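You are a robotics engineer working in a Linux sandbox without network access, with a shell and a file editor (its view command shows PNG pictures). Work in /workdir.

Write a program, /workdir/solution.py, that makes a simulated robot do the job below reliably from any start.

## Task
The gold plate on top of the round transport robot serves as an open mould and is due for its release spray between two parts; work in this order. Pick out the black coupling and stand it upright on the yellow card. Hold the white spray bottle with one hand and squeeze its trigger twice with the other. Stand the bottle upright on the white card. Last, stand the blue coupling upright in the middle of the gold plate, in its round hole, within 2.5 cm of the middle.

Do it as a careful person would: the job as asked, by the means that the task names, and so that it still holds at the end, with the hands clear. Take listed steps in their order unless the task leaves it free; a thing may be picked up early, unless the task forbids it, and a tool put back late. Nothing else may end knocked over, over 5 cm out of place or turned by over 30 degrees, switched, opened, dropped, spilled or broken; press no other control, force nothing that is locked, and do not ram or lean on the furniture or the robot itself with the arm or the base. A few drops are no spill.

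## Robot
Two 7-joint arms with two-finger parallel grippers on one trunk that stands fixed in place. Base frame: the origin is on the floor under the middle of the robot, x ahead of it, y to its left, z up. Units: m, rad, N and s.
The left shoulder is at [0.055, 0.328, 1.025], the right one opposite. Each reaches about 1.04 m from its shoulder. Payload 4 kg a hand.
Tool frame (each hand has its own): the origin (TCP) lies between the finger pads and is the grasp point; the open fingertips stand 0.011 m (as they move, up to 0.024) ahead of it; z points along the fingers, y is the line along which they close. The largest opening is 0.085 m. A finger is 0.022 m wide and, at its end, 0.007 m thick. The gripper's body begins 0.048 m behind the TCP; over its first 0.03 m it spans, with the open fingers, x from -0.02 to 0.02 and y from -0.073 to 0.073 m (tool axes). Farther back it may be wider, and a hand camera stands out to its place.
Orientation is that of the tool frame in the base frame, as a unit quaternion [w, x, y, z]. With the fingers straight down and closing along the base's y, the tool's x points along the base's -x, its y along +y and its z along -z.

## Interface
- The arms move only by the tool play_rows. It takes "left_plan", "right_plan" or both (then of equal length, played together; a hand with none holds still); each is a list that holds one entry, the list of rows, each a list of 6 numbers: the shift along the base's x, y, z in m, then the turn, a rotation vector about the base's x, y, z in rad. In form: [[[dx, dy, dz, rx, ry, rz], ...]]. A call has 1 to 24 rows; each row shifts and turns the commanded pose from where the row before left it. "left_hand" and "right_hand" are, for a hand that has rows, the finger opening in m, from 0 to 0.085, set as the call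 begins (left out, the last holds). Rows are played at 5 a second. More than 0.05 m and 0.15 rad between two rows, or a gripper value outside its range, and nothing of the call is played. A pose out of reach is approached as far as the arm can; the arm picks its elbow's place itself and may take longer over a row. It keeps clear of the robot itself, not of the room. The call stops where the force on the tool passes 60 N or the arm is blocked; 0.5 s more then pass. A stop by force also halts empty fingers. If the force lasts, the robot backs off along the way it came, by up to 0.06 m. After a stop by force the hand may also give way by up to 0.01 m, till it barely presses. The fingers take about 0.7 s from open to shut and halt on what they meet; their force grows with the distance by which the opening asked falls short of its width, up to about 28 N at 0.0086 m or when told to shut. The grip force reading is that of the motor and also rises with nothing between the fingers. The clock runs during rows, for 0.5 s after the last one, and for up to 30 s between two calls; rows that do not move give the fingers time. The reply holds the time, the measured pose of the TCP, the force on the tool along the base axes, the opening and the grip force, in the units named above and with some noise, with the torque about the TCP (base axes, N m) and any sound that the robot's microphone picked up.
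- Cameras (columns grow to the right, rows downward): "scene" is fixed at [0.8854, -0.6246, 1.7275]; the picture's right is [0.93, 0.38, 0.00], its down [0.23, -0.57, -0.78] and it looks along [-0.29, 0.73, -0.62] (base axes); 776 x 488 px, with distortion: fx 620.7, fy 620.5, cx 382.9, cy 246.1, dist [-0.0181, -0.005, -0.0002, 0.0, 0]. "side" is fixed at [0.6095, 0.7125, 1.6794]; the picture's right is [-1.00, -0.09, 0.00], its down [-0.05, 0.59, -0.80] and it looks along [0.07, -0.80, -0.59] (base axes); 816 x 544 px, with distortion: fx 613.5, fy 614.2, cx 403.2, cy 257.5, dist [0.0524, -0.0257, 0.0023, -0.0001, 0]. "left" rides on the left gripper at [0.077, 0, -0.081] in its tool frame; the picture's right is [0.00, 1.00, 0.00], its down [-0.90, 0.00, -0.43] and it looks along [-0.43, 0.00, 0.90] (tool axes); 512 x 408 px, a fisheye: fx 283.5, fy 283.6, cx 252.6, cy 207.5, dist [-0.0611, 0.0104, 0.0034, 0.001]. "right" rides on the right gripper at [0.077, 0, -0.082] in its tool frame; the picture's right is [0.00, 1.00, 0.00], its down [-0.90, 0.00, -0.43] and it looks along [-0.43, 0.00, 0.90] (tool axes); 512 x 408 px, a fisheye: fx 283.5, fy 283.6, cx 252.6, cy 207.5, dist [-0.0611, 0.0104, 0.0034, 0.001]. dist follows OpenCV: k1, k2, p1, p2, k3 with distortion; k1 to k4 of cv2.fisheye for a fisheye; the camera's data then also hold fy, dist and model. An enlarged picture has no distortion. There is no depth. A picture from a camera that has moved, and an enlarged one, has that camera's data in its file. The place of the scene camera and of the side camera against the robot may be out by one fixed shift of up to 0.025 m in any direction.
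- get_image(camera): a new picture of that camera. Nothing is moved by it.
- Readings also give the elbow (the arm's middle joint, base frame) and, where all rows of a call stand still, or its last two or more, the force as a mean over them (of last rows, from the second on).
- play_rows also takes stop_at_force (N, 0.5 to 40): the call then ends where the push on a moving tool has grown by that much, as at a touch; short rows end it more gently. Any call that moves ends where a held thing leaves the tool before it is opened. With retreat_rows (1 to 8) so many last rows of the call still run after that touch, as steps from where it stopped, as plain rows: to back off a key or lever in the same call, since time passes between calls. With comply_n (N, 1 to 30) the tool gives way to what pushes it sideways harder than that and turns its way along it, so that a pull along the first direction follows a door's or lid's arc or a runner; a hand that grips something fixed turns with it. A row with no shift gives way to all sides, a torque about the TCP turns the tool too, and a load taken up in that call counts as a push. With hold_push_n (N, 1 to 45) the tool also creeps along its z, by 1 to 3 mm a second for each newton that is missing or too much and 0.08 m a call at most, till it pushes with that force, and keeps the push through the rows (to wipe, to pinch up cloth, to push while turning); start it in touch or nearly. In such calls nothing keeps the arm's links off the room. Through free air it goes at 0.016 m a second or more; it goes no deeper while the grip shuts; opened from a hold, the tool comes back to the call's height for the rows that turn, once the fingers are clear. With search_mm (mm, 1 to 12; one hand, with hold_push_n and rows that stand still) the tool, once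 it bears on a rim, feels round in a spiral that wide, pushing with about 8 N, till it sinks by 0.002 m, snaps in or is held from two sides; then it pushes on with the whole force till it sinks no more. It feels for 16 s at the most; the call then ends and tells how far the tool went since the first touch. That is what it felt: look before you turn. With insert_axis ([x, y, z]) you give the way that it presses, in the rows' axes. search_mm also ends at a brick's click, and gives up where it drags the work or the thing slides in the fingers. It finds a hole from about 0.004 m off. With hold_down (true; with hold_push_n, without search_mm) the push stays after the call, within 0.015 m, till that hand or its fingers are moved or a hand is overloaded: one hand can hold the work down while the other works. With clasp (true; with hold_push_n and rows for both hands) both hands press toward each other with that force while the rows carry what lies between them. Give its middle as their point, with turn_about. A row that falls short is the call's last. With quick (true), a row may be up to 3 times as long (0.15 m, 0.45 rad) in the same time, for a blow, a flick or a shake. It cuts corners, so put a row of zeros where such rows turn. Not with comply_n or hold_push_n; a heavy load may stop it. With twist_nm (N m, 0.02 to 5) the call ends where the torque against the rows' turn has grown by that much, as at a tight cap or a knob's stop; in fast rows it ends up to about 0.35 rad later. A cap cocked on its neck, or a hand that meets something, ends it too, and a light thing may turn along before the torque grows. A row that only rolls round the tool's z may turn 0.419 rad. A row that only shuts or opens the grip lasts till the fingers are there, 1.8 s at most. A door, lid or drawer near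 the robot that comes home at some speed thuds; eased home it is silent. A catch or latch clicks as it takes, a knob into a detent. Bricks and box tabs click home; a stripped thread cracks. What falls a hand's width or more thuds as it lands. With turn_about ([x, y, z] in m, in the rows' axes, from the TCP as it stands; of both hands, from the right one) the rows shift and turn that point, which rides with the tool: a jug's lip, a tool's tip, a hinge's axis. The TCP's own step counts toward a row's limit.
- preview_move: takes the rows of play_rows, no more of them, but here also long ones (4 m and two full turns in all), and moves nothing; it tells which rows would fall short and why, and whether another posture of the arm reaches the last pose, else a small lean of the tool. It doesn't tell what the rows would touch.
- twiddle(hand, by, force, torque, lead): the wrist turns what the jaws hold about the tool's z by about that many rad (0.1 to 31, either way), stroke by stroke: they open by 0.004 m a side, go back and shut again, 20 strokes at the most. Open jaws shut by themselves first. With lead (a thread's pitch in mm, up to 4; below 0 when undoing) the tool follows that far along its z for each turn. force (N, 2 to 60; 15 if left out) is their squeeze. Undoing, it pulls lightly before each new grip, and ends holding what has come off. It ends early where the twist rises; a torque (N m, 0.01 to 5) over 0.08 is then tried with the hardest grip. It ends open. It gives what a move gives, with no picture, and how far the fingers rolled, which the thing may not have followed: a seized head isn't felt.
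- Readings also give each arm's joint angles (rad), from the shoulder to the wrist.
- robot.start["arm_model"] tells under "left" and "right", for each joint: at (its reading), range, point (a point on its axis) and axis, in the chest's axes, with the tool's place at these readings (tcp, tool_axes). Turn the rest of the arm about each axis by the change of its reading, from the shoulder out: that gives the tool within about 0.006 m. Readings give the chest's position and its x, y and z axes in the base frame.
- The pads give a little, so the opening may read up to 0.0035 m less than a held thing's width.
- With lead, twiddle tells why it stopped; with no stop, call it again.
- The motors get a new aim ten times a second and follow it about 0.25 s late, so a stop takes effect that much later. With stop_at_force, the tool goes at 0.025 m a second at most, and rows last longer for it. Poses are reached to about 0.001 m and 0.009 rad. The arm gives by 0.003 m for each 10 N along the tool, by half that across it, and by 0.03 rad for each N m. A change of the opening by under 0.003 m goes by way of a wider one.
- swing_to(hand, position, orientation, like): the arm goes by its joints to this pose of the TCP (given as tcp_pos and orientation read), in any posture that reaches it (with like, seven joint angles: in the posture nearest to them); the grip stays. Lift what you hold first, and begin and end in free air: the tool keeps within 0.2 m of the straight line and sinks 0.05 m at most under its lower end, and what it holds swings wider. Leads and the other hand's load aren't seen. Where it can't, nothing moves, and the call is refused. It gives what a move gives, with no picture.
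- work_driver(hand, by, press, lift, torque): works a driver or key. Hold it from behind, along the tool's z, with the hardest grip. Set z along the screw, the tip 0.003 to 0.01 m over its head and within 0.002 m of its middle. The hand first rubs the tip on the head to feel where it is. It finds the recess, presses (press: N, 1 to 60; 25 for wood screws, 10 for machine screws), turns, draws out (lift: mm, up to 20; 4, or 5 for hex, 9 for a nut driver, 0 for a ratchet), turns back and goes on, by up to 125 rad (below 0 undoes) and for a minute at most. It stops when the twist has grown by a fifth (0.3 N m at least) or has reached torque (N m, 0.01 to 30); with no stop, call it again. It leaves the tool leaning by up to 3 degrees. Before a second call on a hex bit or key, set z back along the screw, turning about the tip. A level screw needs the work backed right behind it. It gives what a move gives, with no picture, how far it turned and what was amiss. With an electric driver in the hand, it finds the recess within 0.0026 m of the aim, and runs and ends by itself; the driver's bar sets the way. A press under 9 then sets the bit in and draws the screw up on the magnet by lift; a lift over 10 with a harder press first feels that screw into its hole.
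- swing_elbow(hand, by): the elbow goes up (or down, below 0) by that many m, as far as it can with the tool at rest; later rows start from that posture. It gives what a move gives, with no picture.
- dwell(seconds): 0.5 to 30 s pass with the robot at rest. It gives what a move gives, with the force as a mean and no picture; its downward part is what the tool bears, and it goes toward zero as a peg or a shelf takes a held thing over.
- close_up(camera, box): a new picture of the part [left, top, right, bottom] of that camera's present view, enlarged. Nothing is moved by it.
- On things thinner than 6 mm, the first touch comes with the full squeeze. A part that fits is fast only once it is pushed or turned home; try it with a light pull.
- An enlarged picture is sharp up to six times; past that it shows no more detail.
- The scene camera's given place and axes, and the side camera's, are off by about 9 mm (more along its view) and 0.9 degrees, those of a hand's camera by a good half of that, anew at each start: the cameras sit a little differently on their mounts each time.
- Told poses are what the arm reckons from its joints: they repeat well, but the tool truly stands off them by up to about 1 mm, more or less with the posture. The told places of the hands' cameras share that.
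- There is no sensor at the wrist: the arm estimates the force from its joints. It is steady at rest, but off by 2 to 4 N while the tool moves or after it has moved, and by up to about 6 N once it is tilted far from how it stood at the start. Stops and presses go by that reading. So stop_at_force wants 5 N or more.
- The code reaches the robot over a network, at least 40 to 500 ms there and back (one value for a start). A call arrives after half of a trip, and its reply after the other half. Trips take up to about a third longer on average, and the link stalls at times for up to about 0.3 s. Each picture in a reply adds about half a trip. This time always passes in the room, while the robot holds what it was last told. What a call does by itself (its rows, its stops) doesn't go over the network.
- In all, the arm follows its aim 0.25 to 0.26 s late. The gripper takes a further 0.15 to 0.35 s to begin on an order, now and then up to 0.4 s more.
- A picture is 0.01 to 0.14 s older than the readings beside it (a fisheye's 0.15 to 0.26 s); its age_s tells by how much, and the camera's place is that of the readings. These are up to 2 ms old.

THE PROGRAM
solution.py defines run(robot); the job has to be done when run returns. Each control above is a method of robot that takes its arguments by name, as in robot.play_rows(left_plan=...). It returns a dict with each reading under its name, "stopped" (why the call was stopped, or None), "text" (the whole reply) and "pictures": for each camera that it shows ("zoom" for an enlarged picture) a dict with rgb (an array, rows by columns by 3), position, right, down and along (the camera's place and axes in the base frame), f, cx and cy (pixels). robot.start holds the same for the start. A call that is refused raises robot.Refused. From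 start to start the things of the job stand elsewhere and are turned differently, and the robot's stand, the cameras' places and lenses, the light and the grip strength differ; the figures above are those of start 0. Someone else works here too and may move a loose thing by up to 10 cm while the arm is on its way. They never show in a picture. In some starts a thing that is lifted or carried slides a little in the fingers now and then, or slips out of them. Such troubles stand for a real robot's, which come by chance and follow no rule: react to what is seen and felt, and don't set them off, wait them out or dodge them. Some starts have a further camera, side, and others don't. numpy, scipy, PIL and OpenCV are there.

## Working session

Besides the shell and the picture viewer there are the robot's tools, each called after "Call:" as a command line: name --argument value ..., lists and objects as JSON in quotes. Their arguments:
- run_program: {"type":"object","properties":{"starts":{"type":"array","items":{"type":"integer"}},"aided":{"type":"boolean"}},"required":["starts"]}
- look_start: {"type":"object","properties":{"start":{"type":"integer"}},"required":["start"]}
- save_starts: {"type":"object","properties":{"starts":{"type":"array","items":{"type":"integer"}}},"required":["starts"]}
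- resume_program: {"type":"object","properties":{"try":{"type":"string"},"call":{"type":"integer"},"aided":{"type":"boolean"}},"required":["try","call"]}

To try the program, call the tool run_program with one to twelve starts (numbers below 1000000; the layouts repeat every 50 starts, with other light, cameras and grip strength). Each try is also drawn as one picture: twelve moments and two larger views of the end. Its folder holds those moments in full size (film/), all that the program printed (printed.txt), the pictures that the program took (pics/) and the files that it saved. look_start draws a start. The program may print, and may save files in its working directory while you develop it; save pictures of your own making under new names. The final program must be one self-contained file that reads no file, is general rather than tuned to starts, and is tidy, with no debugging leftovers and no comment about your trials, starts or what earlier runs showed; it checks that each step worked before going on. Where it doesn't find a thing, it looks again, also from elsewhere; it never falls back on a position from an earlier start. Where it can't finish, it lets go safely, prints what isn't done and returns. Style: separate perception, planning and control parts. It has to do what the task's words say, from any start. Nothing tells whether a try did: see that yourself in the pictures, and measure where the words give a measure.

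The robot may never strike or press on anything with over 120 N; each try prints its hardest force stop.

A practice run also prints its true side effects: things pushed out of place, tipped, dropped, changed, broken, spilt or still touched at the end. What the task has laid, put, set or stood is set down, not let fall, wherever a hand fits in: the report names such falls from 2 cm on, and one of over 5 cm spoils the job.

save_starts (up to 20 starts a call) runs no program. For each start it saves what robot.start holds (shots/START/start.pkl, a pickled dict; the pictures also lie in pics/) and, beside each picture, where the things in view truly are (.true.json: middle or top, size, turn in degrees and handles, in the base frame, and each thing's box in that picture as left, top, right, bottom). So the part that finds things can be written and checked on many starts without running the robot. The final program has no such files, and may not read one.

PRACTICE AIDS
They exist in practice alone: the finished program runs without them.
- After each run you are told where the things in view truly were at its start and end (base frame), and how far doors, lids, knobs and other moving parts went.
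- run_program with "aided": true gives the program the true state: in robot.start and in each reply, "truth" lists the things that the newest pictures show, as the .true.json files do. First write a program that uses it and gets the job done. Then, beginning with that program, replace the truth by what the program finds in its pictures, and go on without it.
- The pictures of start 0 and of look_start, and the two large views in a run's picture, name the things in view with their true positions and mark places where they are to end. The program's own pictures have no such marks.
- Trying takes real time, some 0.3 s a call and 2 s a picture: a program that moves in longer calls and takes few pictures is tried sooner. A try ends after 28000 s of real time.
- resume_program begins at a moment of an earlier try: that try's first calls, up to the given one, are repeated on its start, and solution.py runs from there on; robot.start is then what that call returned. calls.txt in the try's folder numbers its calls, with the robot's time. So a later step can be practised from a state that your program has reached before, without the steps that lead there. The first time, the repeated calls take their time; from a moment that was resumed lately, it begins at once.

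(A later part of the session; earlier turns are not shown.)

```bash
cd /workdir && cat src/40_planning.py
```

```text
# ======================================================================================
# Planning: holds, stances and routes, each rated by a cost
# ======================================================================================

STANDOFF = 0.08
HOVER = 0.025
NECK_HEIGHT = 0.189
TRIGGER_STANDOFF = 0.11
BOTTLE_RELEASE = 0.04
BOTTLE_REACH = 0.83
BLOCKED = 1000

HUBS = {side: tool_pose((0.35, 0.34 * sign, 1.43), -35 * DEG * sign, 35 * DEG)
        for side, sign in LEFTWARD.items()}
WRIST_TURNS = {side: tool_pose((0.6, 0.34 * sign, 1.42), 0, 0) for side, sign in LEFTWARD.items()}
HUB_JOINTS = np.array([-0.15, -0.29, 0.5, 1.22, -0.77, 1.74, 0.95])
LOOKOUTS = [(side, tool_pose((x, y * sign, z), heading * DEG * sign, dip * DEG))
            for x, y, z, heading, dip in ((0.45, 0.08, 1.38, -10, 40), (0.58, 0.28, 1.36, -60, 38))
            for side, sign in LEFTWARD.items()]

Hold = namedtuple("Hold", "side grip opening cost")
Hold.__doc__ = "A way to hold a thing; grip is the tool's pose in the thing's frame."
Stance = namedtuple("Stance", "cost hold pose tool")
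Stance.__doc__ = "A hand that holds a thing at a pose."
Stop = namedtuple("Stop", "tool joints strain")
Stop.__doc__ = "A posture on an arm's way."


def cheapest(stances):
    return min(filter(None, stances), key=lambda stance: stance.cost, default=None)


@lru_cache(maxsize=None)
def holds_for(name, upright=True):
    """The bottle is held by its neck, where the collar keeps it from falling."""
    if name == BOTTLE:
        grips = [(backed(tool_pose((0, 0, NECK_HEIGHT), sign * heading * DEG, 0), 0.004),
                  1.5 * (heading in (105, 165))) for sign in (1, -1)
                 for heading in (0, 15, 30, 45, 60, 75, 90, 105, 165, 180)]
        return [Hold(side, grip, 0.043, cost) for side, (grip, cost) in product(SIDES, grips[:-1])]
    if upright:
        grips = [(tool_pose((0, 0, height), 0, dip * DEG), abs(dip - 50) / 50 + 100 * (height - 0.04))
                 for dip, height in product((35, 50, 65, 80), (0.04, 0.046, 0.051))]
    else:
        grips = [(tool_pose((0, 0, 0.038), 0, dip * DEG) @ rigid((0, 0, -short), (0, 0, roll)),
                  50 * short) for dip, short, roll in product((-50, -25, 0, 25, 40, 55, 70),
                                                              (0, 0.008, 0.014), (0, np.pi))]
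    return [Hold(side, grip, 0.043, cost) for side, (grip, cost) in product(SIDES, grips)]


def is_upright(pose):
    return lean(pose) < 15 * DEG


def turned(pose, step=10):
    return np.array([pose @ rigid(turn=(0, 0, yaw * DEG)) for yaw in range(0, 360, step)])


def equivalents(name, pose):
    """The poses in which the thing looks just the same and offers its holds the right way up."""
    if name == BOTTLE:
        return pose[None]
    if is_upright(pose):
        return turned(pose)
    level = np.arctan2(pose[2, 1], pose[2, 0])
    return np.array([pose @ rigid(turn=(0, 0, level + roll * DEG))
                     for roll in (0, 180, -20, 20, 160, 200)])


def trigger_grip(holding):
    """The open hand opposite the holding one, a pad just ahead of the trigger (bottle's frame)."""
    heading = -np.copysign(90 * DEG, holding[1, 2])
    return backed(tool_pose((0.0495 - FULL_OPENING / 2, 0, 0.2), heading, 0), 0.001)


def overreach(side, tools):
    """By how much these tool poses are too far out for the shoulder to bear the bottle."""
    return np.maximum(np.linalg.norm(tools[..., :2, 3] - SHOULDERS[side][:2], axis=-1)
                      - BOTTLE_REACH, 0)


def crowding(room):
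    return (0.012 / room) ** 2 if room > 0.002 else np.inf


class Planner:
    """Chooses stances and routes for the scene and the arms as they are."""

    def __init__(self, scene, arms):
        self.scene, self.arms = scene, arms
        self.failed = []

    def room(self, side, tools, gap, ignore=None, carried=None, other_arm=True, elbows=None):
        """For each tool pose, the least distance of the arm and the balls it carries (tool frame)
        from the things, the trunk and the other arm. It is below zero at the top's level."""
        tools = np.asarray(tools)
        if elbows is None:
            options = postures(side, tools)
            elbows = options.elbows[options.strains.argmin(axis=0), np.arange(len(tools))]
        local = hand_balls(gap) if carried is None else np.vstack([hand_balls(gap), carried])
        hands = np.array([placed_balls(tool, local) for tool in tools])
        balls = np.concatenate([hands, link_balls(elbows, wrists_of(tools))], axis=1).reshape(-1, 4)
        distances = [np.hypot(*balls[:, :2].T) - balls[:, 3] - TRUNK_RADIUS,
                     8 * (balls[:, 2] - balls[:, 3] - TOP_Z)]
        distances += [SHAPES[name].distance(pose, balls) for name, pose in self.scene.poses().items()
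                      if name != ignore and name not in CARDS]
        if other_arm:
            other = self.arms.balls(OTHER[side], coarse=True)
            distances.append((cdist(balls[:, :3], other[:, :3]) - other[:, 3]).min(axis=1) - balls[:, 3])
        return np.min(distances, axis=0).reshape(len(tools), -1).min(axis=1)

    def room_as_is(self, side, tools, elbows=None):
        """The room at these tool poses for the hand with its present opening and load."""
        load = self.scene.load(side)
        carried = placed_balls(self.scene.held[load][1], SHAPES[load].balls) if load else None
        return self.room(side, tools, round(self.arms.gap(side), 3), load, carried, elbows=elbows)

    def habit(self, side, tools):
        """Small costs that favour tool poses near the present one, and shun those that failed."""
        def apart(pose):
            cosine = (np.einsum("nij,ij->n", tools[:, :3, :3], pose[:3, :3]) - 1) / 2
            return (np.linalg.norm(tools[:, :3, 3] - pose[:3, 3], axis=1),
                    np.arccos(np.clip(cosine, -1, 1)))

        distance, angle = apart(self.arms.tool(side))
        costs = 0.5 * distance + 0.2 * angle
        for failed_side, pose in self.failed:
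            distance, angle = apart(pose)
            costs += 4 * ((failed_side == side) & (distance < 0.05) & (angle < 25 * DEG))
        return costs

    def stance(self, name, hold, poses, extra=0):
        """The best of these poses at which to take up or set down the thing, or None."""
        tools = poses @ hold.grip
        costs = (hold.cost + extra + self.habit(hold.side, tools)
                 + 60 * (name == BOTTLE) * overreach(hold.side, tools)
                 + strain(hold.side, tools, backed(tools, STANDOFF), raised(tools, 2 * HOVER)))
        best, limit = None, np.inf
        for index in np.argsort(costs):
            if costs[index] >= limit:
                break
            way = [backed(tools[index], back) for back in (0, 0.02, 0.045, STANDOFF)]
            way.append(raised(tools[index], HOVER))
            cost = costs[index] + crowding(self.room(hold.side, way, hold.opening, name).min())
            if cost < limit:
                best, limit = Stance(cost, hold, poses[index], tools[index]), cost
        return best

    def seating(self, name, support):
        """A function that gives, for a hold, the best stance for standing the thing there."""
        seat = self.scene.seat(support)
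        shifts = [0] if support == PLATE else [0, -0.015, 0.015, -0.03, 0.03]
        others = [other for other in SHAPES if other not in CARDS and other != support]
        poses, extra = [], []
        for shift in shifts:
            for pose in turned(seat @ rigid((shift, 0, 0))):
                across = (pose[:3, 0] @ seat[:3, 1]) ** 2 if name == BOTTLE else 0
                poses.append(pose)
                extra.append(60 * abs(shift) + 1.5 * across
                             + crowding(self.scene.free_space(name, pose, others)))
        return lambda hold: self.stance(name, hold, np.array(poses), np.array(extra))

    def aiming(self, hold):
        """The best stance for spraying the plate, in which the other hand can get at the trigger."""
        if abs(hold.grip[1, 2]) < np.cos(12 * DEG):
            return None
        target = self.scene.resting[PLATE][:3, 3] + (0, 0, PLATE_HEIGHT)
        poses = np.array([rigid((*target[:2], TOP_Z + height), (0, 0, heading * DEG))
                          @ rigid((-distance, 0, 0), (0, tilt * DEG, 0)) @ rigid((0, 0, -NECK_HEIGHT))
                          for heading, distance, height, tilt in product(
                              range(-60, 61, 10), (0.26, 0.31, 0.36, 0.41), (0.225, 0.285), (22, 35))])
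        miss = angle_between(poses[:, :3, 0], target - (poses @ np.r_[NOZZLE, 1])[:, :3])
        side, helper = hold.side, OTHER[hold.side]
        tools, helping = poses @ hold.grip, poses @ trigger_grip(hold.grip)
        costs = ((miss / (10 * DEG)) ** 2 + strain(side, tools) + self.habit(side, tools)
                 + strain(helper, helping, backed(helping, TRIGGER_STANDOFF)))
        carried = placed_balls(invert(hold.grip), SHAPES[BOTTLE].balls)
        best, limit = None, np.inf
        for index in np.argsort(costs):
            if costs[index] >= limit:
                break
            upright = self.untilted(tools[index], poses[index])
            way = [helping[index], backed(helping[index], TRIGGER_STANDOFF)]
            room = min(self.room(side, [upright, *line(upright, tools[index], 1, 0.2)], 0.03,
                                 BOTTLE, carried).min(),
                       self.room(helper, way, FULL_OPENING, BOTTLE, other_arm=False).min())
            cost = costs[index] + crowding(room - 0.012)
            if cost < limit:
                best, limit = Stance(cost, hold, poses[index], tools[index]), cost
        return best

    @staticmethod
    def untilted(tool, pose):
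        """The tool, turned where it is so that the thing it holds at this pose is upright."""
        axis = np.cross(pose[:3, 2], (0, 0, 1))
        return nudged(tool, turn=axis * lean(pose) / max(np.linalg.norm(axis), 1e-9))

    def parking(self, name, picks, next_holds=None, rest=np.eye(4)):
        """The best free spot on the top for the thing, once it is held as in one of the picks,
        from which one of the next holds can take it up again: (pick, stance there) or None."""
        here = self.scene.poses()[name][:2, 3]
        spots = disc_grid(self.scene.top, TOP_RADIUS - 0.07, 0.055)
        spots = spots[np.argsort(np.linalg.norm(spots - here, axis=1))]
        floor = min((hold.cost for hold in next_holds or ()), default=0)
        plans = []
        for spot in spots:
            base = rigid((*spot, TOP_Z))
            way = 2 * np.linalg.norm(spot - here)
            for pose in ([base] if is_round(SHAPES[name], rest) else turned(base, 15)) @ rest:
                space = self.scene.free_space(name, pose, SHAPES)
                if space < 0.015:
                    continue
                poses = equivalents(name, pose)
                again = Stance(0, None, None, None) if next_holds is None else cheapest(
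                    self.stance(name, hold, poses) for hold in next_holds)
                for pick in picks if again else ():
                    put = self.stance(name, pick.hold, poses, way + again.cost + crowding(space / 2))
                    if put:
                        plans.append((pick, put))
            if plans and min(put.cost for _, put in plans) < floor + 3 + 8 * way:
                break
        return min(plans, key=lambda plan: plan[0].cost + plan[1].cost, default=None)

    def useful_holds(self, name, purpose, count=6):
        stances = sorted(filter(None, map(purpose, holds_for(name))), key=lambda stance: stance.cost)
        return [stance.hold._replace(cost=stance.cost) for stance in stances[:count]]

    def pick(self, name, purpose):
        """How to take up the thing for a purpose, which gives a stance for each hold that suits it.

        The result is the stance, and None or the stance in which to park it for a better hold.
        """
        pose = self.scene.resting[name]
        picks = [self.stance(name, hold, equivalents(name, pose))
                 for hold in holds_for(name, is_upright(pose))]
        picks = sorted(filter(None, picks), key=lambda stance: stance.cost)
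        if not picks:
            raise Setback(f"no hand can get at the {name}")
        plans = []
        if is_upright(pose):
            for pick in picks:
                if plans and pick.cost > min(cost for cost, _ in plans):
                    break
                use = purpose(pick.hold)
                plans += [(pick.cost + use.cost, (pick, None))] if use else []
        useful = self.useful_holds(name, purpose)
        if not useful:
            raise Setback(f"no hand can bring the {name} to where it is needed")
        if all(cost > picks[0].cost + useful[0].cost + 6 for cost, _ in plans):
            plan = self.parking(name, picks[:24], useful)
            if plan is None and not is_upright(pose):
                righting = [hold for hold in holds_for(name, False) if hold.grip[2, 2] < -0.6]
                plan = self.parking(name, picks[:8], righting, LYING)
            plans += [(plan[0].cost + plan[1].cost + 5, plan)] if plan else []
        if not plans:
            raise Setback(f"no way to get a useful hold on the {name}")
        return min(plans, key=lambda plan: plan[0])[1]

    def lifting(self, name, height):
        """The tool pose to which to lift the held thing; a far bottle is drawn nearer as it rises."""
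        side = self.scene.holder(name)
        tool = raised(self.arms.tool(side), height)
        excess = overreach(side, tool)
        if name != BOTTLE or excess == 0:
            return tool
        inward = bearing(SHOULDERS[side] - tool[:3, 3])
        ends = [nudged(tool, apply(rigid(turn=(0, 0, inward + aside)), (excess / np.cos(aside), 0, 0)))
                for aside in np.array([0, -15, 15, -30, 30, -45, 45]) * DEG]
        return max(ends, key=lambda end: self.room_as_is(
            side, line(raised(tool, 0.005 - height), end, 0.01, 1)).clip(max=0.025).sum())

    def stops(self, side, tools, rough_joints, strains):
        """The exact postures, near the rough ones, for those of the tool poses that have one."""
        chain = self.arms.chains[side]
        joints = chain.solve(tools, rough_joints)
        exact = np.abs(chain.place(joints)[0] - tools).max(axis=(1, 2)) < 0.003
        sound = exact & (np.abs(joints) < JOINT_LIMITS + 0.07).all(axis=1) & np.isfinite(strains)
        return [Stop(*stop) for stop in zip(tools[sound], joints[sound], strains[sound])]

    def arrivals(self, side, end, onward, wrist_up):
        """The best postures at the end of a way, from which the tool goes on to the onward poses."""
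        options = postures(side, np.array([end, *onward]))
        strains = options.strains.max(axis=1)
        strains[wrist_up & (options.joints[:, 0, WRIST_BEND] > 0)] = np.inf
        best = np.argsort(strains)[:4]
        return self.stops(side, np.array([end] * len(best)), options.joints[best, 0], strains[best])

    def stopovers(self, side, end):
        """Postures through which the way from the present one to this tool pose may lead."""
        start = self.arms.tool(side)
        shift, turn = (end - start)[:3, 3], turn_between(start, end)
        across = rigid(turn=(0, 0, bearing(shift)))[:3, 1]
        leaving, nearing = ([backed(pose, 0.1), *(raised(pose, rise) for rise in (0.035, 0.07, 0.14, 0.28))]
                            for pose in (start, end))
        midway = [nudged(start, share * shift + aside * across + (0, 0, rise), share * turn)
                  for (share, aside), rise in product(
                      ((0.25, 0), (0.75, 0), (0.5, 0), (0.5, -0.1), (0.5, 0.1), (0.5, -0.2), (0.5, 0.2)),
                      (0, 0.07, 0.2))]
        tools = np.array([HUBS[side], WRIST_TURNS[side], *leaving, *nearing, *midway])
        options, index = postures(side, tools), np.arange(len(tools))
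        stops = self.stops(side, np.array(leaving), np.array([self.arms.joints(side)] * len(leaving)),
                           np.ones(len(leaving)))
        for joints, strains in zip(np.split(options.joints, 2), np.split(options.strains, 2)):
            stops += self.stops(side, tools, joints[strains.argmin(axis=0), index], strains.min(axis=0))
        return stops

    def leg_cost(self, side, first, second, least_room):
        """What it costs, beyond the way itself, to swing from one posture to another."""
        count = 3 + int(np.abs(second.joints - first.joints).max() / 0.04)
        tools, points, _ = self.arms.chains[side].place(np.linspace(first.joints, second.joints, count))
        path = tools[:, :3, 3]
        astray = cdist(path, np.linspace(path[0], path[-1])).min(axis=1).max()
        if astray > 0.17 or path[:, 2].min() < path[[0, -1], 2].min() - 0.04:
            return 5 * BLOCKED
        room = self.room_as_is(side, tools[1:], points[1:, ELBOW])
        cost = np.sum(beyond(-room, -0.03, 0.03)) / 2 + BLOCKED * np.sum(room < least_room)
        if self.scene.load(side) == BOTTLE:
            tilt = angle_between(tools[:, 2, :3], self.arms.tool(side)[2, :3]).max()
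            cost += beyond(tilt, 2 * DEG, 8 * DEG) + 60 * overreach(side, tools[1:]).mean()
        return cost

    def route(self, side, end, onward=(), wrist_up=False, anyhow=False):
        """The cheapest way to this tool pose, as a list of stops to swing through.

        Unless it is wanted anyhow, there is none if every way comes too near to something.
        """
        arrivals = self.arrivals(side, end, onward, wrist_up)
        if not arrivals:
            raise Setback(f"the {side} arm has no posture for that")
        stops = [Stop(self.arms.tool(side), self.arms.joints(side), 0), *arrivals,
                 *self.stopovers(side, end)]
        goals = np.arange(len(arrivals)) + 1
        tolls = 0.1 + 0.03 * np.array([stop.strain for stop in stops])
        tolls[goals] += [stop.strain for stop in arrivals]
        costs = tolls + 0.25 * cdist(*[[stop.joints for stop in stops]] * 2)
        least_room = min(0.002, self.room_as_is(side, [stops[0].tool])[0] - 0.002)
        checked = set()
        while True:
            totals, earlier = dijkstra(costs, indices=0, return_predecessors=True)
            way = [goals[totals[goals].argmin()]]
            if totals[way[0]] > BLOCKED and not anyhow:
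                raise Setback(f"no clear way for the {side} arm")
            while way[0] != 0:
                way.insert(0, earlier[way[0]])
            unchecked = set(zip(way, way[1:])) - checked
            if not unchecked:
                return [stops[index] for index in way[1:]]
            for first, second in unchecked:
                costs[first, second] += self.leg_cost(side, stops[first], stops[second], least_room)
            checked |= unchecked
```

```bash
cd /workdir && cat src/10_geometry.py src/20_models.py src/50_control.py
```

```text
"""Change the part in an open mould, with release spray in between.

The black coupling goes from the gold plate to the yellow card. One hand then aims the spray
bottle at the plate while the other squeezes its trigger twice, the bottle goes to the white
card, and the blue coupling goes into the plate's hole.

Parts: geometry, models, perception, planning, control, job.
Poses are 4 x 4 matrices in the base frame; lengths are in m unless marked as mm.
"""
from collections import namedtuple
from contextlib import suppress
from functools import lru_cache
from itertools import product

import cv2
import numpy as np
from scipy.ndimage import map_coordinates
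from scipy.optimize import least_squares, minimize
from scipy.sparse.csgraph import dijkstra
from scipy.spatial import ConvexHull
from scipy.spatial.distance import cdist
from scipy.spatial.transform import Rotation

DEG = np.pi / 180
SIDES = ("left", "right")
OTHER = {"left": "right", "right": "left"}
LEFTWARD = {"left": 1, "right": -1}


class Setback(Exception):
    """A step did not go as planned; the scene has to be looked at afresh."""


class Refusal(Setback):
    """The robot refused a call, and nothing moved."""


# ======================================================================================
# Geometry
# ======================================================================================

def rigid(position=(0, 0, 0), turn=(0, 0, 0)):
    """The pose with this position and this rotation vector."""
    pose = np.eye(4)
    pose[:3, :3] = cv2.Rodrigues(np.array(turn, float))[0]
    pose[:3, 3] = position
    return pose


def invert(pose):
    return np.linalg.inv(pose)


def apply(pose, points):
    return np.asarray(points) @ pose[:3, :3].T + pose[:3, 3]


def turn_between(first, second):
    """The rotation vector, in base axes, that takes the first pose's axes to the second's."""
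    return Rotation.from_matrix(second[:3, :3] @ first[:3, :3].T).as_rotvec()


def separation(first, second):
    """The distance and the angle between two poses."""
    return (np.linalg.norm(second[:3, 3] - first[:3, 3]),
            np.linalg.norm(turn_between(first, second)))


def close_to(first, second, distance, angle):
    return bool(np.all(np.less(separation(first, second), (distance, angle))))


def nudged(pose, shift=(0, 0, 0), turn=(0, 0, 0)):
    """The pose shifted, and turned about its own origin, in base axes."""
    result = rigid(turn=turn) @ pose
    result[:3, 3] = pose[:3, 3] + shift
    return result


def raised(pose, height):
    return rigid((0, 0, height)) @ pose


def backed(tool, distance):
    return tool @ rigid((0, 0, -distance))


def line(first, second, step, swing):
    """Poses on the straight way from the first to the second, the first left out."""
    shift, turn = second[:3, 3] - first[:3, 3], turn_between(first, second)
    count = int(np.ceil(max(np.linalg.norm(shift) / step, np.linalg.norm(turn) / swing, 1e-6)))
    return [nudged(first, shift * k / count, turn * k / count) for k in range(1, count + 1)]


def tool_pose(point, heading, dip):
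    """A tool at the point that closes level, its camera on top, pointing down by the dip."""
    level = np.array([[0, 0, 1, 0], [0, -1, 0, 0], [1, 0, 0, 0], [0, 0, 0, 1.0]])
    return rigid(point, (0, 0, heading)) @ rigid(turn=(0, dip, 0)) @ level


def bearing(vector):
    return np.arctan2(vector[1], vector[0])


def angle_between(first, second):
    """The angle between two vectors, or between the rows of two arrays."""
    return np.arctan2(np.linalg.norm(np.cross(first, second), axis=-1),
                      np.sum(first * second, axis=-1))


def lean(pose):
    """The angle between a pose's z axis and the vertical."""
    return np.arccos(np.clip(pose[2, 2], -1, 1))


def disc_grid(centre, radius, step):
    ticks = np.arange(-int(radius / step), int(radius / step) + 1) * step
    grid = np.array(list(product(ticks, ticks)))
    return grid[np.linalg.norm(grid, axis=1) <= radius] + centre[:2]


# ======================================================================================
# Models: the shapes of the things, of the transport robot's top and of the gripper
# ======================================================================================

TOP_Z = 1.04
TOP_RADIUS = 0.35
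CARD_THICKNESS = 0.0015
PLATE_HEIGHT = 0.028
HOLE_FLOOR = 0.008
HOLE_RADIUS = 0.028
NOZZLE = np.array([0.059, 0, 0.2595])
TRIGGER_PIVOT = np.array([0.036, 0, 0.248])
BOTTLE_HEAD = np.array([0.008, 0, 0.22])

BLACK, BLUE = "black coupling", "blue coupling"
YELLOW, WHITE = "yellow card", "white card"
PLATE, BOTTLE = "gold plate", "spray bottle"
COUPLINGS, CARDS = (BLACK, BLUE), (YELLOW, WHITE)
LYING = rigid((-0.0275, 0, 0.0145), (0, 90 * DEG, 0))

COLOURS = ("any", "orange", "label", "plastic", "yellow", "white", "gold", "steel", "blue",
           "black", "dark")

Decal = namedtuple("Decal", "colour points normal")


def oval(a, z, b=None, at=(0, 0), power=2.0, count=16):
    """Points round a level oval with the half axes a and b."""
    angles = np.arange(count) * 2 * np.pi / count
    unit = np.c_[np.cos(angles), np.sin(angles)]
    unit = np.sign(unit) * np.abs(unit) ** (2 / power)
    return np.c_[unit * (a, b or a) + at, np.full(count, z)]


def lathe(*levels, at=(0, 0), count=16):
    """A round body from (radius, height) pairs."""
    return np.vstack([oval(radius, z, at=at, count=count) for radius, z in levels])


def block(xs, ys, zs, turn=0.0):
    return apply(rigid(turn=(0, 0, turn)), list(product(xs, ys, zs)))


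def slab(outline, half_width):
    """A flat body from its outline in x and z."""
    return np.array([(x, y, z) for x, z in outline for y in (-half_width, half_width)])


class Part:
    """A convex piece of a thing, given in mm, with what is printed on it."""

    def __init__(self, colour, points, decals=()):
        self.colour = COLOURS.index(colour)
        self.points = np.asarray(points) / 1000
        self.centre = self.points.mean(axis=0)
        self.radius = np.linalg.norm(self.points - self.centre, axis=1).max()
        self.planes = np.unique(ConvexHull(self.points).equations.round(5), axis=0)
        self.decals = [Decal(COLOURS.index(name), np.asarray(outline) / 1000, np.asarray(normal))
                       for name, outline, normal in decals]

    def distance(self, points):
        """A lower bound of each point's distance from the part; below zero inside it."""
        return (points @ self.planes[:, :3].T + self.planes[:, 3]).max(axis=1)


class Shape:
    """A thing: its parts, its key colour, points (mm) that show this colour, and the turn about
    its z axis after which it looks the same (0 for a round one)."""

    def __init__(self, parts, key, probes, period=2 * np.pi):
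        self.parts = parts
        self.key = COLOURS.index(key)
        self.probes = np.asarray(probes) / 1000
        self.period = period
        self.points = np.vstack([part.points for part in parts])
        low, high = self.points.min(axis=0), self.points.max(axis=0)
        self.centre = (low + high) / 2
        self.radius = np.linalg.norm(self.points - self.centre, axis=1).max()
        inner = self.centre + 0.018 * np.array(list(product(range(-7, 8), repeat=3)))
        depth = -np.min([part.distance(inner) for part in parts], axis=0)
        self.balls = np.vstack([np.c_[self.points, np.zeros(len(self.points))],
                                np.c_[inner, depth][depth > 0.005]])

    def far_to_near(self, eye):
        if self.period == 0:
            return sorted(self.parts, key=lambda part: -abs(part.centre[2] - eye[2]))
        return sorted(self.parts, key=lambda part: -part.distance(eye[None])[0])

    def distance(self, pose, balls, ample=0.06):
        """Each ball's distance from the thing at this pose, counted up to what is ample."""
        centres = apply(invert(pose), balls[:, :3])
        near = np.linalg.norm(centres - self.centre, axis=1) - balls[:, 3] < self.radius + ample
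        result = np.full(len(balls), ample)
        if near.any():
            distances = np.min([part.distance(centres[near]) for part in self.parts], axis=0)
            result[near] = np.minimum(distances - balls[near, 3], ample)
        return result


def coupling_shape(colour):
    """Origin under the threaded foot, z along the axis."""
    parts = [Part(colour, lathe((10, 0), (10, 9))),
             Part(colour, lathe((14.3, 9), (14.3, 18))),
             Part("any", lathe((12, 18), (12, 25))),
             Part(colour, lathe((14, 25), (15, 37), (15, 49), (12, 55)))]
    probes = [(0, 0, z) for z in (5, 13, 30, 38, 46, 52)]
    return Shape(parts, colour, probes, period=0)


def card_shape(colour):
    probes = list(product((-52, -26, 0, 26, 52), (-28, 0, 28), (1,)))
    return Shape([Part(colour, block((-63.5, 63.5), (-38, 38), (0.5, 1.5)))], colour, probes,
                 period=np.pi)


def plate_shape():
    """Origin under the middle of the hole, x toward the connector block."""
    up = (0, 0, 1)
    parts = [Part("gold", lathe((66, 0), (66, 28), count=24),
                  [("steel", oval(36, 28), up), ("any", oval(28, 28), up)]),
             Part("gold", block((-86, -64), (-26, 26), (0, 28))),
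             Part("gold", block((55, 103), (-34, 34), (0, 26))),
             Part("any", block((48, 88), (-29, 29), (26, 61))),
             Part("any", lathe((12, 10), (12, 61), at=(68, -43), count=8)),
             Part("steel", block((-15, 15), (-81, -63), (3, 29)))]
    parts += [Part("any", lathe((5.8, 28), (5.8, 54), (3.8, 61), at=pin, count=12))
              for pin in ((-8.5, 43), (-22, -44))]
    probes = [oval(52, 28, count=12)]
    for angle, inner in ((125 * DEG, 66), (-125 * DEG, 66), (np.pi, 86)):
        outward = np.array([np.cos(angle), np.sin(angle)])
        parts.append(Part("gold", block((inner, inner + 33), (-15.5, 15.5), (0, 28), angle)))
        parts.append(Part("any", lathe((9, 28), (9, 36), at=outward * (inner + 20), count=8)))
        probes.append(block((inner + 4, inner + 28), (-11, 11), (26,), angle))
    return Shape(parts, "gold", np.vstack(probes))


def bottle_shape():
    """Origin under the neck, z up the axis, x along the nozzle; the trigger's parts come last."""
    def flank(x):
        return 29 * (1 - abs(x / 52) ** 3) ** (1 / 3)

    def label(colour, side, edges, low, high):
        return [(colour, [(x, side * flank(x), z) for x in (a, b) for z in (low, high)],
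                 (flank(a) - flank(b), side * (b - a), 0)) for a, b in zip(edges, edges[1:])]

    edges = (-45, -34, -15, 15, 34, 45)
    labels = (label("label", 1, edges, 16, 88) + label("label", -1, edges, 16, 88)
              + label("plastic", -1, (-41.5, -34, -15, 15, 34, 41.5), 18, 77))
    levels = ((48, 26, 0, 3), (52, 29, 6, 3), (52, 29, 92, 3), (47, 27.5, 110, 2.8),
              (39, 25, 127, 2.5), (23, 19, 160, 2.2), (14.5, 14.3, 180, 2))
    body = np.vstack([oval(a, z, b, power=power) for a, b, z, power in levels])
    parts = [Part("plastic", body, labels),
             Part("plastic", lathe((14, 180), (14, 207))),
             Part("orange", lathe((16.3, 207), (16.3, 227))),
             Part("orange", lathe((10.5, 227), (10.5, 238))),
             Part("plastic", slab([(-19, 238), (10, 239), (45, 250), (45, 267), (41, 270),
                                   (-24, 267)], 11)),
             Part("plastic", slab([(-19, 238), (-24, 267), (-34, 261), (-41, 230), (-36, 226)], 11)),
             Part("orange", block((45, 59), (-8, 8), (251, 268))),
             Part("orange", slab([(33, 245), (41, 247), (47, 220), (40, 220)], 7.5)),
             Part("orange", slab([(40, 220), (47, 220), (44, 200), (38.5, 200)], 7.5))]
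    probes = [(52, 0, 259), (55, 0, 262), (39, 0, 236), (43, 0, 220), (42, 0, 205),
              (0, 0, 212), (8, 8, 212), (8, -8, 212), (-8, 8, 212), (-8, -8, 212)]
    return Shape(parts, "orange", probes)


SHAPES = {BOTTLE: bottle_shape(), PLATE: plate_shape(),
          BLUE: coupling_shape("blue"), BLACK: coupling_shape("black"),
          YELLOW: card_shape("yellow"), WHITE: card_shape("white")}
TRIGGER = Shape(SHAPES[BOTTLE].parts[-2:], "orange", [])
BOTTLE_BUT_TRIGGER = Shape(SHAPES[BOTTLE].parts[:-2], "orange", [])

SHOULDERS = {side: np.array([0.055, 0.328 * LEFTWARD[side], 1.025]) for side in SIDES}
TRUNK_RADIUS = 0.09
FULL_OPENING = 0.085
WRIST_LENGTH = 0.31
UPPER_ARM, FOREARM = 0.421, 0.314
LINK_RADIUS = 0.048
CAMERA_MOUNT = rigid((0.077, 0, -0.0815), (0, -25.49 * DEG, 0)) @ rigid(turn=(0, 0, 90 * DEG))


@lru_cache(maxsize=None)
def hand_balls(gap):
    """Balls (x, y, z, radius) in the tool frame that fill the hand and wrist at this opening."""
    half = 500 * gap
    tip = np.sqrt(57 ** 2 - (half - 5) ** 2) - 32
    finger = [(x, half + 3.5, tip - back, 3.6)
              for x in (-7.5, -2.5, 2.5, 7.5) for back in np.linspace(3.5, 34, 6)]
    finger += [(x, half + out, tip - back, radius) for x in (-3, 3)
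               for out, back, radius in ((6, 12, 5.5), (7, 20, 6), (9, 29, 7), (11, 37, 8))]
    joint, root = np.array([half + 8, tip - 44]), np.array([13, -80])
    finger += [(x, *(joint + share * (root - joint)), 7)
               for x in (-11, 0, 11) for share in (0, 0.2, 0.4, 0.6)]
    finger += [(x, half * share + out, (tip - 11) * share - back, 11) for x in (-4, 4)
               for share, out, back in ((1, 19, 42), (0.85, 27, 55), (0.6, 35, 68), (0.3, 38, 82))]
    finger = np.array(finger)
    body = [(x, y, -60, 12) for x in (-8, 8) for y in (-12, 0, 12)]
    body += [(0, y, -82, 25) for y in (-16, 16)] + [(0, 0, -112, 42)]
    body += [(0, 0, -back, 1000 * LINK_RADIUS) for back in range(150, 320, 32)]
    body += [(x, y, z, 17) for y in (-8, 8) for x, z in ((80, -94), (66, -104), (50, -118))]
    body += [(56, y, -168, 22) for y in (-28, 0, 28)]
    return np.vstack([finger, finger * (1, -1, 1, 1), body]) / 1000


def placed_balls(pose, balls):
    return np.c_[apply(pose, balls[:, :3]), balls[:, 3]]


def link_balls(first, second):
    """Balls that fill a link of the arm; given arrays of ends, one set for each pair."""
    centres = np.linspace(first, second, 9, axis=-2)
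    return np.concatenate([centres, np.full_like(centres[..., :1], LINK_RADIUS)], axis=-1)


def gripper_edges():
    """Edges of the open gripper in the tool frame: points, directions, and ways to the light side.

    They are the sides of the pads and the rims of the holes in the inner links.
    """
    rows = []
    for first, second, count, light in (((11, 44.05, -24.5), (11, 44.05, 7), 10, (0, 1, 0)),
                                        ((11, 49.02, -24.5), (11, 49.02, -1), 6, (0, -1, 0)),
                                        ((-11, 42.5, -24.5), (-11, 42.5, 6), 10, (-1, 0, 0)),
                                        ((-6, 42.5, 11), (6, 42.5, 11), 6, (0, 0, 1)),
                                        ((11, 45.5, -26.52), (11, 47.5, -26.52), 3, (0, 0, 1))):
        along = np.subtract(second, first)
        rows += [(point, along / np.linalg.norm(along), light)
                 for point in np.linspace(first, second, count)]
    for hole, angle in product(((16.95, 30.63, -56.82), (16.95, 24.83, -63.62)), range(0, 360, 30)):
        out = np.array([0, np.cos(angle * DEG), np.sin(angle * DEG)])
        rows.append((hole + 1.21 * out, (0, -out[2], out[1]), out))
    rows = np.array(rows, float)
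    points, along, light = np.concatenate([rows, rows * (1, -1, 1)]).transpose(1, 0, 2)
    return points / 1000, along, light


# ======================================================================================
# Control
# ======================================================================================

Pace = namedtuple("Pace", "step swing")
BRISK, STEADY, GENTLE, CREEPING = (Pace(0.04, 0.12), Pace(0.02, 0.08), Pace(0.012, 0.05),
                                   Pace(0.003, 0.02))


def row_between(first, second):
    return np.r_[second[:3, 3] - first[:3, 3], turn_between(first, second)].tolist()


class Arms:
    """The arms and grippers, with their latest readings."""

    MOST_ROWS = 24

    def __init__(self, robot):
        self.robot = robot
        self.reading = robot.start
        self.chains = {side: Chain(robot.start["arm_model"][side], robot.start["chest position"])
                       for side in SIDES}
        self.clicks = 0

    def tool(self, side):
        w, x, y, z = self.reading[side + "_orientation"]
        return rigid(self.reading[side + "_tcp_pos"], Rotation.from_quat([x, y, z, w]).as_rotvec())

    def joints(self, side):
        return np.array(self.reading[side + "_joint angles"])

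    def gap(self, side):
        return self.reading[side + "_finger_gap"]

    def force(self, side):
        return np.array(self.reading[side + "_force"])

    def is_gripping(self, side):
        """Whether the shut fingers are as far apart as a coupling or the bottle's neck is thick."""
        return 0.018 < self.gap(side) < 0.038

    def balls(self, side, coarse=False):
        """Balls that fill the whole arm as it stands."""
        tool, elbow = self.tool(side), np.array(self.reading[side + "_elbow"])
        hand = hand_balls(round(self.gap(side), 3))
        if coarse:
            hand = np.vstack([hand[hand[:, 3] > 0.015], (0, 0, -0.025, 0.035 + self.gap(side) / 2)])
        return np.vstack([placed_balls(tool, hand), link_balls(SHOULDERS[side], elbow),
                          link_balls(elbow, backed(tool, WRIST_LENGTH)[:3, 3])])

    def call(self, control, **arguments):
        try:
            self.reading = control(**arguments)
        except self.robot.Refused as refusal:
            raise Refusal(f"a move was refused: {refusal}") from refusal
        self.clicks += "click" in self.reading["text"].partition("heard")[2]

    def wait(self, seconds):
        self.call(self.robot.dwell, seconds=seconds)

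    def grip(self, side, opening):
        self.call(self.robot.play_rows, **{side + "_plan": [[[0.0] * 6]], side + "_hand": opening})

    def move(self, side, target, pace, **options):
        """Go straight toward the target; the result tells whether the move ran to its end."""
        poses = [self.tool(side), *line(self.tool(side), target, *pace)]
        rows = [row_between(first, second) for first, second in zip(poses, poses[1:])]
        for first in range(0, len(rows), self.MOST_ROWS):
            self.call(self.robot.play_rows, **{side + "_plan": [rows[first:first + self.MOST_ROWS]]},
                      **options)
            if self.reading["stopped"]:
                return False
        return True

    def go(self, side, target, pace, **options):
        """Go straight to the target, and make sure of being there."""
        for distance, angle in ((0.003, 2 * DEG), (0.008, 4 * DEG)):
            if not self.move(side, target, pace, **options):
                raise Setback(f"the {side} arm was stopped: {self.reading['stopped']}")
            if close_to(self.tool(side), target, distance, angle):
                return
        raise Setback(f"the {side} arm fell short")

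    def swing(self, side, target, joints, splits=5):
        """Go to the target by turning the joints evenly to these angles.

        A way that the robot refuses is taken in halves, and a short one by rows.
        """
        if splits == 0 or np.abs(joints - self.joints(side)).max() < 0.12:
            self.go(side, target, GENTLE)
            return
        x, y, z, w = Rotation.from_matrix(target[:3, :3]).as_quat().tolist()
        try:
            self.call(self.robot.swing_to, hand=side, position=target[:3, 3].tolist(),
                      orientation=[w, x, y, z], like=joints.tolist())
        except Refusal:
            midway = (self.joints(side) + joints) / 2
            self.swing(side, self.chains[side].place(midway[None])[0][0], midway, splits - 1)
            self.swing(side, target, joints, splits - 1)
        if self.reading["stopped"] or not close_to(self.tool(side), target, 0.008, 4 * DEG):
            raise Setback(f"the {side} arm did not arrive: {self.reading['stopped']}")

    def lower(self, side, target):
        """Lower a held thing to the target pose of the tool and feel for its support.

        The result is the height over the target at which it came to bear.
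        """
        for _ in range(3):
            before = self.tool(side)[2, 3]
            free = self.move(side, raised(target, -0.007), CREEPING, stop_at_force=6)
            height = self.tool(side)[2, 3]
            if free or height < target[2, 3] + 0.003 or before - height < 0.003:
                break
        return height - target[2, 3]
```

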